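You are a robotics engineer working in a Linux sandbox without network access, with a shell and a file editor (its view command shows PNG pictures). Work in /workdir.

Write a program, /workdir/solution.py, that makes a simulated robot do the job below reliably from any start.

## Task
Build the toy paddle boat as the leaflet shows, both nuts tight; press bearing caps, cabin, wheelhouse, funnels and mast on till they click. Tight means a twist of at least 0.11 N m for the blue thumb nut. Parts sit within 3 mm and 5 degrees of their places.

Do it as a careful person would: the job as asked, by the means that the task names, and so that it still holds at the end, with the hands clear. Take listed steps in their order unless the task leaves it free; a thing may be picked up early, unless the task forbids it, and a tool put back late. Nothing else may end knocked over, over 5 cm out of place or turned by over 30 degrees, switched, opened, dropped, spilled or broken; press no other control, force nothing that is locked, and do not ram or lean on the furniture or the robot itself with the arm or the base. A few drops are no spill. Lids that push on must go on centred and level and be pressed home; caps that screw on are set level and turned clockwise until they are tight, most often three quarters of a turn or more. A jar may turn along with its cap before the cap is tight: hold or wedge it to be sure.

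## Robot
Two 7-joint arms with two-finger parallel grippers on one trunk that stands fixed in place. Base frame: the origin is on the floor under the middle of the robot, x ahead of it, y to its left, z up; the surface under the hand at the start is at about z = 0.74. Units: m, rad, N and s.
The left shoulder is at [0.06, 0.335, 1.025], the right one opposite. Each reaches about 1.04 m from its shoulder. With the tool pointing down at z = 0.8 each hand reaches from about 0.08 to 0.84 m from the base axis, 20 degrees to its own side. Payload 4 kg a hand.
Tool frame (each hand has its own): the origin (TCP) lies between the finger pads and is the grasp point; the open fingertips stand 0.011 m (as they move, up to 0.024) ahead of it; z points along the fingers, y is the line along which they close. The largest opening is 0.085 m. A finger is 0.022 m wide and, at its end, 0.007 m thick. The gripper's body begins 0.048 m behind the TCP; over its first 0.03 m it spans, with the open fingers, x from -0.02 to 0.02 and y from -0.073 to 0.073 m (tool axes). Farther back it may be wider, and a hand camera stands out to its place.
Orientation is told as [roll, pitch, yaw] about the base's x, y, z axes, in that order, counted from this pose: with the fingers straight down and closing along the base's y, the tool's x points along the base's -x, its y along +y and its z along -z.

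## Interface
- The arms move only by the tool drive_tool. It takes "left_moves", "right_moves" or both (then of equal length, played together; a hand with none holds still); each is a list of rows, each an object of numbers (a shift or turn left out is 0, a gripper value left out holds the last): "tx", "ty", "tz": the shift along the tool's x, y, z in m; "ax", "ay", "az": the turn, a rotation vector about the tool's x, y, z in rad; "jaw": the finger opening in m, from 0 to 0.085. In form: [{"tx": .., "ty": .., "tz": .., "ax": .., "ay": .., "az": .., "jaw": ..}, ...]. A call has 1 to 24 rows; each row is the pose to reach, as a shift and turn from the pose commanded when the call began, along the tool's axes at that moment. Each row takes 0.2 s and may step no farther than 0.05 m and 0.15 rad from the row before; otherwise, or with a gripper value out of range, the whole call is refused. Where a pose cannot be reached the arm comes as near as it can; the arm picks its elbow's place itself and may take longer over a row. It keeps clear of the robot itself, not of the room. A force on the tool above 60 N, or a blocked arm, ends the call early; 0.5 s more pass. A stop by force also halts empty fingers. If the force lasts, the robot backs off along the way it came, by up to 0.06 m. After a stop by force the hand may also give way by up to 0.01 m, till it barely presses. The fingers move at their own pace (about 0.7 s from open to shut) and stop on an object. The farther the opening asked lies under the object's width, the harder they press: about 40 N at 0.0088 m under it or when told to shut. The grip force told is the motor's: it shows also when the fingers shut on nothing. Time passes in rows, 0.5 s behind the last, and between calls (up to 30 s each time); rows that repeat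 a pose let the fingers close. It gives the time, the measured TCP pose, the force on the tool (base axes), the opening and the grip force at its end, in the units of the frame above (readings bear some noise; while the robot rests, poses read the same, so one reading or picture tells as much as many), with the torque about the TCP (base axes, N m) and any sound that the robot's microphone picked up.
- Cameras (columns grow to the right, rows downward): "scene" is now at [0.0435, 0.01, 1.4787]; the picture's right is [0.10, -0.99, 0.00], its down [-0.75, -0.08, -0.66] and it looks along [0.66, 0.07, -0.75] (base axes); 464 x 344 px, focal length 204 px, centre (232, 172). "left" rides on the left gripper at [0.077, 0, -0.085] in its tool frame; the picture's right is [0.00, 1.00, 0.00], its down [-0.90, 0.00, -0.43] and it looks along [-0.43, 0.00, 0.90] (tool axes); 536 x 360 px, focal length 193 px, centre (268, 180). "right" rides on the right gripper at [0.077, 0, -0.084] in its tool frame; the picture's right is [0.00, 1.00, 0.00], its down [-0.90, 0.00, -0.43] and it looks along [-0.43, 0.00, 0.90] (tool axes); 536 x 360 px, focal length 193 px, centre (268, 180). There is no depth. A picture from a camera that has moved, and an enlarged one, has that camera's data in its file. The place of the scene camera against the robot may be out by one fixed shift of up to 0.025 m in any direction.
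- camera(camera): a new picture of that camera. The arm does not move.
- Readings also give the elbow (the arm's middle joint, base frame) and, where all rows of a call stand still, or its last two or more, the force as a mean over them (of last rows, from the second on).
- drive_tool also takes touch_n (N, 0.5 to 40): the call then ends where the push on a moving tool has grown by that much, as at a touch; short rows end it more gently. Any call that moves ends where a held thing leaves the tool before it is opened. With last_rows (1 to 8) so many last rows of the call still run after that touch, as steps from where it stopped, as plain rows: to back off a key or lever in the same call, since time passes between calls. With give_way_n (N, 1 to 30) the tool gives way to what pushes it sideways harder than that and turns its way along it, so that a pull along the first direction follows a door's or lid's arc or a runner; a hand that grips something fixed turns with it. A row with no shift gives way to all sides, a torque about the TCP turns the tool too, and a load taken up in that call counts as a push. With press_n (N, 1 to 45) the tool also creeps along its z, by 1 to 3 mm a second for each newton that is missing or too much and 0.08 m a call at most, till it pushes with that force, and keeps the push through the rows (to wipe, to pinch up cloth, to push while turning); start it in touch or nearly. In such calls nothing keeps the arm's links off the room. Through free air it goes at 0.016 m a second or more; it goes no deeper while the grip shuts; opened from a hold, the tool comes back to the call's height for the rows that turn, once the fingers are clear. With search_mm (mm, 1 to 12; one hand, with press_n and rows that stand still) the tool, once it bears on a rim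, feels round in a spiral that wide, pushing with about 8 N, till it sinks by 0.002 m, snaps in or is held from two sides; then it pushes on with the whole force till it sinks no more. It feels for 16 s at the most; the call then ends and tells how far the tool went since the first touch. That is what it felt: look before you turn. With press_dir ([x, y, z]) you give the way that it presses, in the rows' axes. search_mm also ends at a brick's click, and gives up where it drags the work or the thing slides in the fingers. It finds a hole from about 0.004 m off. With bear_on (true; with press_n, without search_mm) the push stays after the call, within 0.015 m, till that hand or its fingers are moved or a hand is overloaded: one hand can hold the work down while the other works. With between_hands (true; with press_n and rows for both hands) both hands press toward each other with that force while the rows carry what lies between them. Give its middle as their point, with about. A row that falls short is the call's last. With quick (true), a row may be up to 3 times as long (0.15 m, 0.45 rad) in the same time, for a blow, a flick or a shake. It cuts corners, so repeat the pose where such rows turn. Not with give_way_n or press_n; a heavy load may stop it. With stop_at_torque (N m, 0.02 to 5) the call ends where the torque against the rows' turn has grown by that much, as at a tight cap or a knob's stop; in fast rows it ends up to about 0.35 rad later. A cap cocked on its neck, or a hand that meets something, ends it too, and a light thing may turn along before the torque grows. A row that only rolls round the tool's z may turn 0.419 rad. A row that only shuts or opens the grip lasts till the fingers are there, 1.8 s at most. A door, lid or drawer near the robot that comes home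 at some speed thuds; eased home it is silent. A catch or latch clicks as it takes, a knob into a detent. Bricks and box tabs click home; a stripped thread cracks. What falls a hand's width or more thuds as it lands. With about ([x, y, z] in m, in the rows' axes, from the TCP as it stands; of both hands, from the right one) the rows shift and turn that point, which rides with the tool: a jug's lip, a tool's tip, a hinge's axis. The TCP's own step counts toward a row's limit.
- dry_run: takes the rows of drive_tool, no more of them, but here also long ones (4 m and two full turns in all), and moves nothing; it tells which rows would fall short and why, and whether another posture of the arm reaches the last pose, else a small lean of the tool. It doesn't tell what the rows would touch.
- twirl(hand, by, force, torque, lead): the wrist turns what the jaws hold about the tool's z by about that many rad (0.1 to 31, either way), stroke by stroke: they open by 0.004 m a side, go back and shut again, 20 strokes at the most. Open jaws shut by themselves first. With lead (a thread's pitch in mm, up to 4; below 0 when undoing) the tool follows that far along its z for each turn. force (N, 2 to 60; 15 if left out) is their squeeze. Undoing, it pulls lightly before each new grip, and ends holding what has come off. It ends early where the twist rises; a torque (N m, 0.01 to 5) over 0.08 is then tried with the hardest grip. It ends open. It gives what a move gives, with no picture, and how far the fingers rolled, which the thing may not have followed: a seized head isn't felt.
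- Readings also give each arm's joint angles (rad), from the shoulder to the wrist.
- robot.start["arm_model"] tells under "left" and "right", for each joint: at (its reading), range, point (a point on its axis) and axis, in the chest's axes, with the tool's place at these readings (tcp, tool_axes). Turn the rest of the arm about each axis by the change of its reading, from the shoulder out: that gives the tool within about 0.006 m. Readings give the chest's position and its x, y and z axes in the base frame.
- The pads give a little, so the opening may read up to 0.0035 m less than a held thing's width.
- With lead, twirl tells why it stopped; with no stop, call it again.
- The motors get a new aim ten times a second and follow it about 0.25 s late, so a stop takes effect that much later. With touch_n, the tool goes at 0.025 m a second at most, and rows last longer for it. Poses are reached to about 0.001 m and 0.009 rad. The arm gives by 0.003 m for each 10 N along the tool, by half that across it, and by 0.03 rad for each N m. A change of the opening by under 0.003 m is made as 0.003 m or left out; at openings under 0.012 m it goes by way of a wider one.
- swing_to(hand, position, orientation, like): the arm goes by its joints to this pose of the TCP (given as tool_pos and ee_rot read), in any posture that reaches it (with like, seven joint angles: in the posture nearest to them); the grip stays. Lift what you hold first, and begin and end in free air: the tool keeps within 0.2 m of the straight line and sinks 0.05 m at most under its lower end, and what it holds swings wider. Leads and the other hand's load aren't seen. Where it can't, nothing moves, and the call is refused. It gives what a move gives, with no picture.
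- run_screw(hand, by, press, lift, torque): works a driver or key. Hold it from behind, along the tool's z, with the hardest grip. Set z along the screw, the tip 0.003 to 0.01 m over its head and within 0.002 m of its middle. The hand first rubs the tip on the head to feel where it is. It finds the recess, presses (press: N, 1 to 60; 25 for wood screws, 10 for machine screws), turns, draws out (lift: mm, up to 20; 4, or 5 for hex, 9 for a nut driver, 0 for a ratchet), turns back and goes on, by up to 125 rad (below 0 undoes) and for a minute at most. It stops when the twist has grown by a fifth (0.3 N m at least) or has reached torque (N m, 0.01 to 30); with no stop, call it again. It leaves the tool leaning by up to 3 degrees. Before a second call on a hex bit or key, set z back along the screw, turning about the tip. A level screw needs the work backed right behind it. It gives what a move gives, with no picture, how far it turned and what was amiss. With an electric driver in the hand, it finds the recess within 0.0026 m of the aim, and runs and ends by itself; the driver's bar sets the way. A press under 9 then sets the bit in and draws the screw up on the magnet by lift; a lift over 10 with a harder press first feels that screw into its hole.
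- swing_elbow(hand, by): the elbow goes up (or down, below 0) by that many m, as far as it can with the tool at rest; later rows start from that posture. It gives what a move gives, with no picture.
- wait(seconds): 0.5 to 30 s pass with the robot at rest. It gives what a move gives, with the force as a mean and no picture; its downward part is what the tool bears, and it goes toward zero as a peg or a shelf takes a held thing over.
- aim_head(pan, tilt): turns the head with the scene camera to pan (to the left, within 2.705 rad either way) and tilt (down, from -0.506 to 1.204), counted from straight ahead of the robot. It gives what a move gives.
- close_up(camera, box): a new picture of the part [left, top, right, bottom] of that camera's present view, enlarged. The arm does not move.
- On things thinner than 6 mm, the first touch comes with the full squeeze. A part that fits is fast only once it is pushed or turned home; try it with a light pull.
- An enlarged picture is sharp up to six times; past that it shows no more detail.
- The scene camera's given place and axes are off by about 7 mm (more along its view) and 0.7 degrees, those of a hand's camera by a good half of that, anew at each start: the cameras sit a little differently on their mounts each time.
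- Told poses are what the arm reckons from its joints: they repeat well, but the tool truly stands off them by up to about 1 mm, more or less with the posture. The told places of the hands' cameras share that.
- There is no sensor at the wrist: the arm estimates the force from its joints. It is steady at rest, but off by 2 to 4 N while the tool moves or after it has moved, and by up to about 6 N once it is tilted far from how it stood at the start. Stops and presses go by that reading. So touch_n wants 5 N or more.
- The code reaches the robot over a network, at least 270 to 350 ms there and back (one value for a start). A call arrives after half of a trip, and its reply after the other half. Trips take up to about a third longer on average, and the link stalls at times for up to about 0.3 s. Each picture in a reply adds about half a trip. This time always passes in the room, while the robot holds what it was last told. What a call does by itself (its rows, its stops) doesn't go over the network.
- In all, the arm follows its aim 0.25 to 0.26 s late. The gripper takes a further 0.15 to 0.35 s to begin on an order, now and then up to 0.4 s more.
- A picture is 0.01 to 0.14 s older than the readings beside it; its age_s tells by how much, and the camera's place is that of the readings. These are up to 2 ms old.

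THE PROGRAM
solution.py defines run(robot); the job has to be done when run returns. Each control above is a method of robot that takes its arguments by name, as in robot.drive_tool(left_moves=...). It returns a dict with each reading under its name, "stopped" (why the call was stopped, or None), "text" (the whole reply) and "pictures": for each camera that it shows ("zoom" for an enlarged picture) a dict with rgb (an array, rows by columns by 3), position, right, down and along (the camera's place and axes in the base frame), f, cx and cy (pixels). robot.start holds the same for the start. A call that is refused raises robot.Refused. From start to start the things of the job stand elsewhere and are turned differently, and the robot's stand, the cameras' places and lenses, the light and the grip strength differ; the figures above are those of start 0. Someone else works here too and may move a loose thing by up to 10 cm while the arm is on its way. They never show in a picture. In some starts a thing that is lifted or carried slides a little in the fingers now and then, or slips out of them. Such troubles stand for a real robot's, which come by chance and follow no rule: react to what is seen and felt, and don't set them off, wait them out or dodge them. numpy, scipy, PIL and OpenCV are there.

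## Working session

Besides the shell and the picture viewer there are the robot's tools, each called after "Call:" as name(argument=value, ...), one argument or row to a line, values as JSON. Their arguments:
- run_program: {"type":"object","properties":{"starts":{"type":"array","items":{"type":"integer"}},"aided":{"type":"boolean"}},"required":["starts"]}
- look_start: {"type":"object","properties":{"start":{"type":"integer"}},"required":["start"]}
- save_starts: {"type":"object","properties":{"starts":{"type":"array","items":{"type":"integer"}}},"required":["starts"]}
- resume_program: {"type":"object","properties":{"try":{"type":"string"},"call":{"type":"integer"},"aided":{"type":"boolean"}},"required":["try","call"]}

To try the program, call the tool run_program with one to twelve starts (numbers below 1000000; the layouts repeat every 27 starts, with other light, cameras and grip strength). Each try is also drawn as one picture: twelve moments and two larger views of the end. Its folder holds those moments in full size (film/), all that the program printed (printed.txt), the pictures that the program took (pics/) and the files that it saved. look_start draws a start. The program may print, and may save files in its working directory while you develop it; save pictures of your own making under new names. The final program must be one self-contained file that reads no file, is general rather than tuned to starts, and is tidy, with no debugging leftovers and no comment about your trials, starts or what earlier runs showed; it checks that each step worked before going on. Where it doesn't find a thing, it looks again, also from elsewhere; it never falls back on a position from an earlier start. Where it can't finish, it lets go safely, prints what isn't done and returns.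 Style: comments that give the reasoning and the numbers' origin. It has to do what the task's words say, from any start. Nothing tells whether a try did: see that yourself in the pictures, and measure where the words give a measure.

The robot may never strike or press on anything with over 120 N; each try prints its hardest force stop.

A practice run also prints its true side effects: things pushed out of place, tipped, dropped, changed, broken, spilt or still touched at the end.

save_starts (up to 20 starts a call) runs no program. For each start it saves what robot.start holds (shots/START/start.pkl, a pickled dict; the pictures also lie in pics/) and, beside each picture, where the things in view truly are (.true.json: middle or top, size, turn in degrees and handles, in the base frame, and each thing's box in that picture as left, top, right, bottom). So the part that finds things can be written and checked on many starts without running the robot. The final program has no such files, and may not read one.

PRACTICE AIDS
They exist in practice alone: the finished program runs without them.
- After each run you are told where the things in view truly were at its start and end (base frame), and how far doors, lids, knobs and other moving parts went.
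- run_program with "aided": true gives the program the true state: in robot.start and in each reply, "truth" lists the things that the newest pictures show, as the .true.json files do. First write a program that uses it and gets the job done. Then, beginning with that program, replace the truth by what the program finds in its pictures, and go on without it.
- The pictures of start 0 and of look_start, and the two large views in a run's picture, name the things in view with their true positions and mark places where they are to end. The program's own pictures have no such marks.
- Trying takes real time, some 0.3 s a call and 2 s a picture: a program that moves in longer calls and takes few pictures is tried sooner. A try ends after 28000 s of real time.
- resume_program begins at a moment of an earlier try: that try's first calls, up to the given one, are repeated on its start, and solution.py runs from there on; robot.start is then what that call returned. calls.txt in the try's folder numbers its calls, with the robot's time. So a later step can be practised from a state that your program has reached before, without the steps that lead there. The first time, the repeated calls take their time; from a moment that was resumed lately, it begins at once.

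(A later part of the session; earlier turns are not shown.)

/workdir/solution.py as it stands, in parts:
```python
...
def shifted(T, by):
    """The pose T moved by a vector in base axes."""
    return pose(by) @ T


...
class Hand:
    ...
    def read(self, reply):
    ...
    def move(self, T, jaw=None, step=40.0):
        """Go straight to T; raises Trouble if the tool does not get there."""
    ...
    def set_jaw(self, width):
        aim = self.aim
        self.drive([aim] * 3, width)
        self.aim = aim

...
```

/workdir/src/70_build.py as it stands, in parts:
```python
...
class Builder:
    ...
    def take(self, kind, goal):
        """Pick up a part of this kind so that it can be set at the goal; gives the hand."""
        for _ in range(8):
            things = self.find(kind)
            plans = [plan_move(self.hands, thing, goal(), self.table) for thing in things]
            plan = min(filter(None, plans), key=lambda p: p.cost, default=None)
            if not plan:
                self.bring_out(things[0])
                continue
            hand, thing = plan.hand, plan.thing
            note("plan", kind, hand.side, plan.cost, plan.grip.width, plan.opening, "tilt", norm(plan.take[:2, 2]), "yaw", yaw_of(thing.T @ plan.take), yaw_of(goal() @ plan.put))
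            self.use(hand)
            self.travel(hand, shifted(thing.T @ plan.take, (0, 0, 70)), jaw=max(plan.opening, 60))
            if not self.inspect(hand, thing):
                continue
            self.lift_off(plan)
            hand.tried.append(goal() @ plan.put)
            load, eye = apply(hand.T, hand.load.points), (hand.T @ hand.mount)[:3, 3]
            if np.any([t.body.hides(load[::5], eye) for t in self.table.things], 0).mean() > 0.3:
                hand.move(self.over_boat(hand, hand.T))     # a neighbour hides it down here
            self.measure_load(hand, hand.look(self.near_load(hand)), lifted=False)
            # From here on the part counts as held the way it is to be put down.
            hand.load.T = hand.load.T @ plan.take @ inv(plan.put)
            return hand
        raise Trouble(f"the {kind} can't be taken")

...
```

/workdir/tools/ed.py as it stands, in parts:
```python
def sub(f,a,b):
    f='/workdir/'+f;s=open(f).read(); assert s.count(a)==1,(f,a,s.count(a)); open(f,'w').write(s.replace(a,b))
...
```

View /workdir/view/a.png

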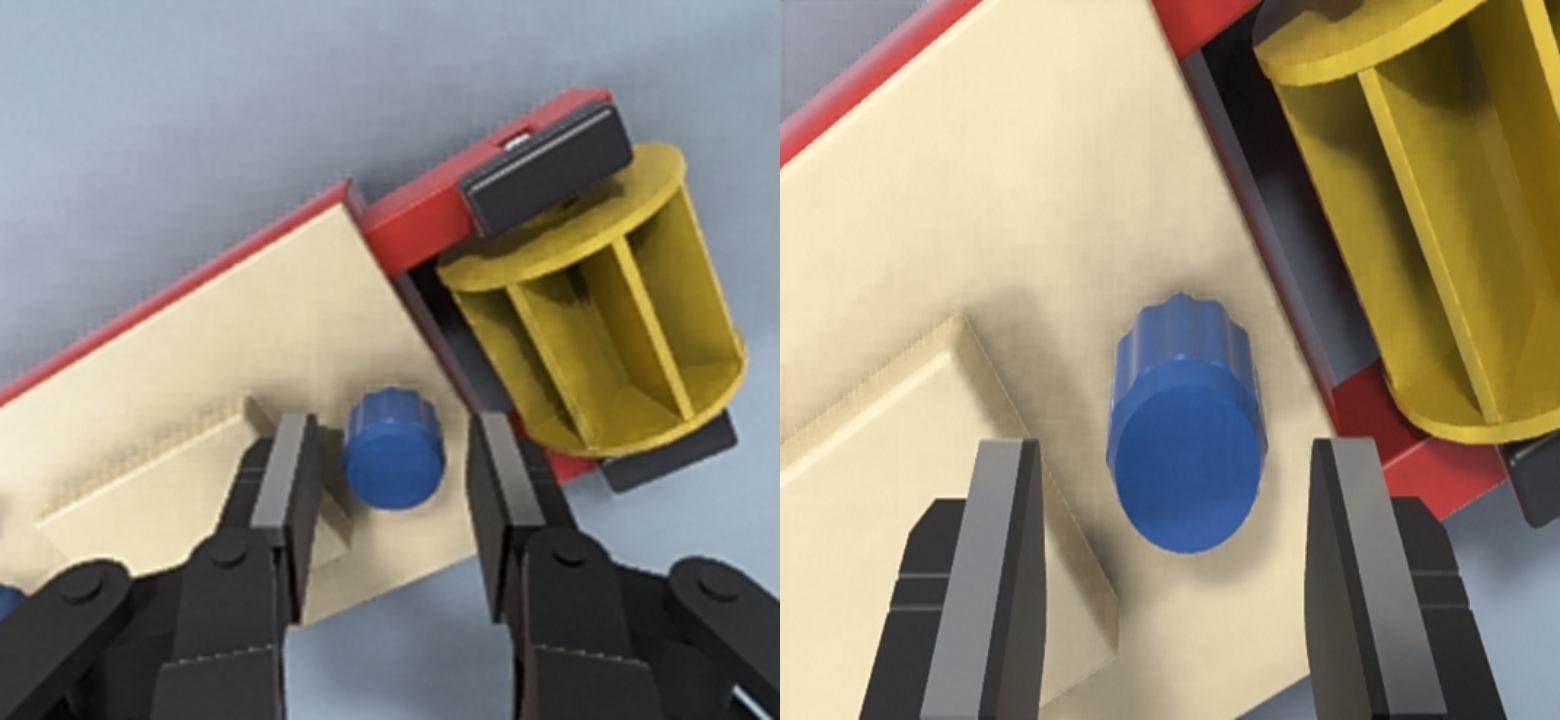

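```bash
cd /workdir && cat tools/ed.py tools/final.py; diff -r src /tmp/src_v9 && echo src same; sed -n 1975,2048p solution.py; grep -n "def gripper_boxes" -A16 solution.py; for s in 1008 24; do echo == $s; cat runs/042_start$s/printed.txt; done
```

```text
def sub(f,a,b):
    f='/workdir/'+f;s=open(f).read(); assert s.count(a)==1,(f,a,s.count(a)); open(f,'w').write(s.replace(a,b))
def between(f,a,b,new):
    "replace from the start of a up to the start of b"
    f='/workdir/'+f;s=open(f).read();assert s.count(a)==1,(a,s.count(a));i=s.index(a);j=s.index(b,i+1) if b else len(s);open(f,'w').write(s[:i]+new+s[j:])
G,P,V,F,H,L,B=['src/'+n for n in ('10_geometry.py','20_parts.py','30_vision.py','40_find.py','50_hand.py','60_plan.py','70_build.py')]
import glob,re
out=[]
for f in sorted(glob.glob('/workdir/src/[0-9]*.py')):
    for l in open(f):
        if re.match(r'\s*(note|trace)\(',l) or l.rstrip().endswith('# dev'): continue
        out.append(l)
s=''.join(out);open('/workdir/solution.py','w').write(s);compile(s,'solution.py','exec')
print(len(out),'lines; long:',[i+1 for i,l in enumerate(out) if len(l.rstrip())>120]);print([l for l in out if re.search(r'\b(note|trace|truth)\b',l)])
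src same
        for hand in self.hands:
            hand.set_jaw(None)      # for fresh readings
            if hand.squeeze < 8 or hand.width < 3:
                hand.load = None
            if not hand.load and hand.at[2] < 950:
                if hand.width > 2:
                    hand.set_jaw(hand.width + 4)
                hand.rise(70)
        for hand in self.hands:
            if hand.load:
                hand.rise(25)
                self.use(hand)
                self.set_down(hand, hand.home)
        for hand in self.hands:
            self.park(hand)

    def recover(self, kind):
        """After trouble with a part of this kind: look everything over again and stand up what has fallen."""
        table = self.table
        before, boats = list(table.things), table.of_kind("hull")
        self.free_hands()
        table.things = [boat for boat in boats if boat.score > 0]
        views = self.survey()
        if boats and self.missing(["hull"]):        # something may lie on it
            table.things = [t for t in table.things if not t.overlaps(boats[0])] + boats
        # A cap or a nut that has turned over looks much the same from afar.
        doubtful = [t for t in table.of_kind(kind) if t.kind != "hull" and all(norm(t.at - b.at) > 6 for b in before)]
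        for thing in doubtful:
            table.things.remove(thing)
            seen = self.look_round(kind, thing.at + thing.shape.middle[2] * UP)
            table.things.append(seen and standing(seen) or seen or thing)
        for lost in self.missing(PINCHES):
            heats = [(picture, oddness(picture, lost, table.things, hiders)) for picture, hiders in views]
            for place in odd_places(heats)[:6]:
                seen = self.look_round(lost, place) if self.missing([lost]) else None
                if seen:
                    table.things.append(standing(seen) or seen)
        while fallen := [t for t in table.things if t.kind != "hull" and not standing(t)]:
            self.bring_out(fallen[0])
        if self.missing([kind]):        # the one place that no camera sees is under the stern
            self.shift_boat(leave=apply(self.boat.T, grid((25, 25), (40, 40)) + (AXLE_X, 0, 0)))

    def persist(self, action, step):
        """Do a step, putting things right and trying again after each mishap."""
        for hand in self.hands:
            hand.tried = []
        for attempt in range(8):
            try:
                if attempt:
                    self.recover(step.kind)
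                return action(step)
            except (Trouble, self.robot.Refused) as trouble:
                print(f"Trouble with the {step.kind}: {trouble}.")
        raise Trouble(f"the {step.kind} could not be fitted")


def run(robot):
    builder = Builder(robot)
    jobs = []
    for step in STEPS:
        jobs += [(builder.fit, step)] + [(builder.tighten, step)] * (step.fit == "screw")
    try:
        builder.get_ready()
        while jobs:
            builder.persist(*jobs[0])
            jobs.pop(0)
        print("The boat is built.")
    except (Trouble, robot.Refused) as trouble:
        print(f"Stopped: {trouble}. Not done:", ", ".join(f"{action.__name__} {step.kind}" for action, step in jobs))
    try:
        if builder.table:
            builder.free_hands()
    except (Trouble, robot.Refused) as trouble:
        print(f"The hands could not be parked: {trouble}.")
370:def gripper_boxes(width):
371-    """Boxes (low corner, high corner) in the tool frame that hold the whole hand."""
372-    y, z = width / 2, tip_ahead(width)
373-    finger = [((-11, y, z - 38), (11, y + 7, z - 3)),           # pad
374-              ((-9, y, z - 3), (9, y + 7, z)),                  # its round tip
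375-              ((-8, y + 7, z - 38), (8, y + 13, z - 7)),        # bracket
376-              ((-14, y, z - 56), (14, y + 18, z - 37)),         # knuckle
377-              ((-14, y + 18, z - 58), (14, y + 32, z - 42)),    # end of the outer link
378-              ((-20, 0, -100), (20, 73, z - 56))]               # links
379-    boxes = finger + [((x0, -y1, z0), (x1, -y0, z1)) for (x0, y0, z0), (x1, y1, z1) in finger]
380-    boxes += [((-20, -40, -80), (20, 40, -48)),                 # palm
381-              ((-45, -45, -135), (45, 45, -75)),                # body
382-              ((-50, -52, -330), (75, 52, -130)),               # wrist
383-              ((56, -24, -125), (108, 24, -70))]                # camera
384-    return np.array(boxes, float)
385-
386-
== 1008
Trouble with the deck: the fingers did not close on the deck.
The boat is built.
== 24
Trouble with the cap: the fingers did not close on the cap.
Trouble with the mast: the right hand was stopped: stopped in row 7 (right hand): the held thing left the tool; the commanded pose is now the measured one.
The boat is built.
```

```bash
cd /workdir && python3 - <<'E'
exec(open('tools/ed.py').read())
sub(B,"""        for _ in range(8):
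            hand.move(shifted(T, (0, 0, 20)), jaw=grip.width + 10)
""","""        # The cabin's block is 25 mm from the stern's stud; opened as twirl opens them, the fingers just pass it.
        hand.set_jaw(grip.width + 7)
        for _ in range(8):
            hand.move(shifted(T, (0, 0, 20)))
""")
E
grep -n "def tighten" -A42 src/70_build.py; grep -n "def inspect" -A28 solution.py
for s in 1008 24; do echo == $s; grep -n "camera" runs/042_start$s/calls.txt | tr '\n' ';'; echo; ls runs/042_start$s/pics | grep -E "(left|right|scene).png" | tr '\n' ' '; echo; done
```

```text
445:    def tighten(self, step):
446-        """Run a nut down with the hand on its side of the boat while the other one holds the boat."""
447-        self.shift_boat()
448-        place, grip = self.place_of(step), GRIPS["nut"][0]
449-        side = (self.boat.T @ place)[1, 3] - apply(self.boat.T, (np.mean(STUDS), 0, 0))[1]
450-        hand = self.hands[int(side < 0)]
451-
452-        def stance(at):
453-            # The strokes run clockwise from here, so the camera stays on the side away from the other hand.
454-            T = grip_pose(grip, hand.outward(flat(*at)) + 1.05 + 1.3 * hand.sign)
455-            return shifted(T, at)
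456-
457-        self.use(hand)
458-        self.travel(hand, self.over_boat(hand, stance((self.boat.T @ place)[:3, 3])), jaw=40)
459-        self.locate_boat(hand)
460-        T = stance((self.boat.T @ place)[:3, 3])
461-        spots = [(-92, -28), (-92, 28)] if place[0, 3] > 0 else [(70, -24), (70, 24), (91, 0)]
462-        self.hold_boat(self.other(hand), [(x, y, RIM + DECK_TOP) for x, y in spots],
463-                       [T @ pose((0, 0, -up), (0, 0, roll)) for roll in np.linspace(0, 2.7, 7) for up in (0, 30)])
464-        # The cabin's block is 25 mm from the stern's stud; opened as twirl opens them, the fingers just pass it.
465-        hand.set_jaw(grip.width + 7)
466-        for _ in range(8):
467-            hand.move(shifted(T, (0, 0, 20)))
468-            picture = hand.look(apply(self.boat.T @ place, grid((22, 22), (22, 22), (20, 20))))
469-            nut = self.locate_fitted(hand, picture, "nut", shifted(place, (0, 0, max(self.thread_left, 0))),
470-                                     (1.5, 1.5, 0.3, 0.004, 0.004, 0))
471-            T = stance(nut.at)
472-            if hand.creep(T, 7, step=4):
473-                raise Trouble("the fingers met something on their way down to the nut")
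474-            reply = self.robot.twirl(hand=hand.side, by=15, force=15, torque=TIGHT, lead=PITCH)
475-            hand.read(reply)
476-            self.thread_left -= PITCH * reply["fingers rolled"] / (2 * np.pi)
477-            note("twirl", self.thread_left, reply["fingers rolled"], hand.at - T[:3, 3], yaw_of(T), yaw_of(hand.T))
478-            hand.move(shifted(hand.T, (0, 0, 20)))
479-            # Tight only if a fresh grip can't turn it on, and only at the end of the thread.
480-            if "rose" in str(reply["stopped"]) and reply["fingers rolled"] < 0.3:
481-                if self.thread_left > 1.5:
482-                    raise Trouble("the nut jams before it is down")
483-                self.unhold(self.other(hand))
484-                return
485-        raise Trouble("the nut does not get tight")
486-
487-    # ------------------------------------------------------------ fallen and boxed-in parts
1640:    def inspect(self, hand, thing):
1641-        """Look round a thing from close by; False if it or a neighbour has been moved."""
1642-        before = [t for t in self.table.things if norm(t.at - thing.at) < 110]
1643-        self.table.update(hand.look(thing.at + grid((110, 110), (110, 110))))
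1644-        after = [t for t in self.table.things if norm(t.at - thing.at) < 100]
1645-        if thing not in after or any(all(norm(t.at - b.at) > 5 for b in before) for t in after):
1646-            return False
1647-        picture = hand.look(thing.points)
1648-        blockers = self.table.blockers(picture, thing.at, [t for t in self.table.things if t is not thing])
1649-        seen = []
1650-        # Front and back of the cabin and the wheelhouse differ only in white pegs on white roofs.
1651-        for turn in (0, np.pi) if thing.kind in ("cabin", "wheelhouse") else (0,):
1652-            T = settle(thing.shape, KINDS[thing.kind].period, thing.T @ flat(yaw=turn), picture, blockers, 4)
1653-            _, pixels, normals = picture.edges(thing.shape, T, blockers)
1654-            strength, offsets = picture.profiles(pixels, normals, 3)
1655-            faint = (strength * (np.abs(offsets) < 1.5)).max(1)
1656-            seen.append(((faint / (faint + 2)).mean(), T))
1657-        heading, thing.T = yaw_of(thing.T), max(seen, key=lambda s: s[0])[1]
1658-        return abs(wrap(yaw_of(thing.T) - heading)) < 0.2
1659-
1660-    def grasp(self, plan):
1661-        """From over a thing, come down and close the fingers on it."""
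1662-        hand, thing, grip = plan.hand, plan.thing, plan.grip
1663-        T = thing.T @ plan.take
1664-        hand.tried.append(T)
1665-        points = self.table.points()
1666-        top = points[norm(points[:, :2] - T[:2, 3]) < grip.width / 2 + 30, 2].max()
1667-        hand.move(shifted(T, (0, 0, max(top + 5 - hand_points(T, grip.width)[:, 2].min(), 5))), plan.opening)
1668-        # On top of a part the fingers would stop 8 mm short or more; a later touch is the table's.
== 1008
10:10 15.0 s camera;20:20 30.4 s camera;24:24 48.7 s camera;28:28 57.7 s camera;33:33 70.5 s camera;39:39 93.4 s camera;46:46 112.6 s camera;215:215 409.4 s camera;219:219 415.8 s camera;224:224 427.3 s camera;
000_left.png 000_right.png 000_scene.png 012_left.png 024_right.png 030_left.png 035_left.png 041_right.png 051_right.png 061_left.png 252_left.png 256_left.png 262_right.png 
== 24
10:10 15.1 s camera;20:20 30.9 s camera;24:24 48.1 s camera;28:28 56.9 s camera;33:33 73.3 s camera;142:142 272.9 s camera;146:146 279.9 s camera;151:151 294.9 s camera;519:519 1313.3 s camera;523:523 1319.5 s camera;528:528 1329.8 s camera;534:534 1337.1 s camera;541:541 1346.1 s camera;547:547 1362.6 s camera;
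000_left.png 000_right.png 000_scene.png 012_left.png 024_right.png 030_left.png 035_left.png 041_right.png 169_left.png 174_left.png 180_right.png 571_left.png 575_left.png 580_right.png 586_right.png 593_left.png 599_left.png 
```

```bash
cd /workdir && python3 tools/final.py && python3 - <<'E'
import cv2,numpy as np,glob,os
ims=[]
for s,c in ((1008,252),(24,169)):
    fs=sorted(glob.glob(f'runs/042_start{s}/pics/*.png'))
    i=[k for k,f in enumerate(fs) if os.path.basename(f).startswith(f'{c}_')][0]
    for f in fs[i-2:i+2]:
        im=cv2.resize(cv2.imread(f),(480,340));cv2.putText(im,f'{s} {os.path.basename(f)}',(4,20),0,.7,(0,255,255),2);ims.append(im)
cv2.imwrite('view/a.png',np.vstack([np.hstack(ims[i:i+4]) for i in range(0,len(ims),4)]))
E
sed -n 200,216p runs/042_start1008/calls.txt; echo; sed -n 128,143p runs/042_start24/calls.txt
```

```text
2050 lines; long: []
[]
200 379.6 s drive_tool
201 383.2 s drive_tool
202 386.0 s drive_tool
203 389.4 s drive_tool
204 389.7 s close_up
205 392.2 s close_up
206 393.9 s drive_tool
207 395.7 s drive_tool
208 397.8 s drive_tool
209 399.2 s drive_tool
210 400.7 s drive_tool
211 402.4 s drive_tool
212 403.8 s drive_tool
213 407.1 s drive_tool
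214 409.1 s drive_tool
215 409.4 s camera
216 410.3 s close_up

128 250.3 s close_up
129 253.8 s drive_tool
130 255.0 s drive_tool
131 255.3 s close_up
132 256.6 s close_up
133 258.2 s drive_tool
134 260.1 s drive_tool
135 261.9 s drive_tool
136 263.3 s drive_tool
137 265.1 s drive_tool
138 266.5 s drive_tool
139 267.9 s drive_tool
140 270.6 s drive_tool
141 272.6 s drive_tool
142 272.9 s camera
143 273.9 s close_up
```

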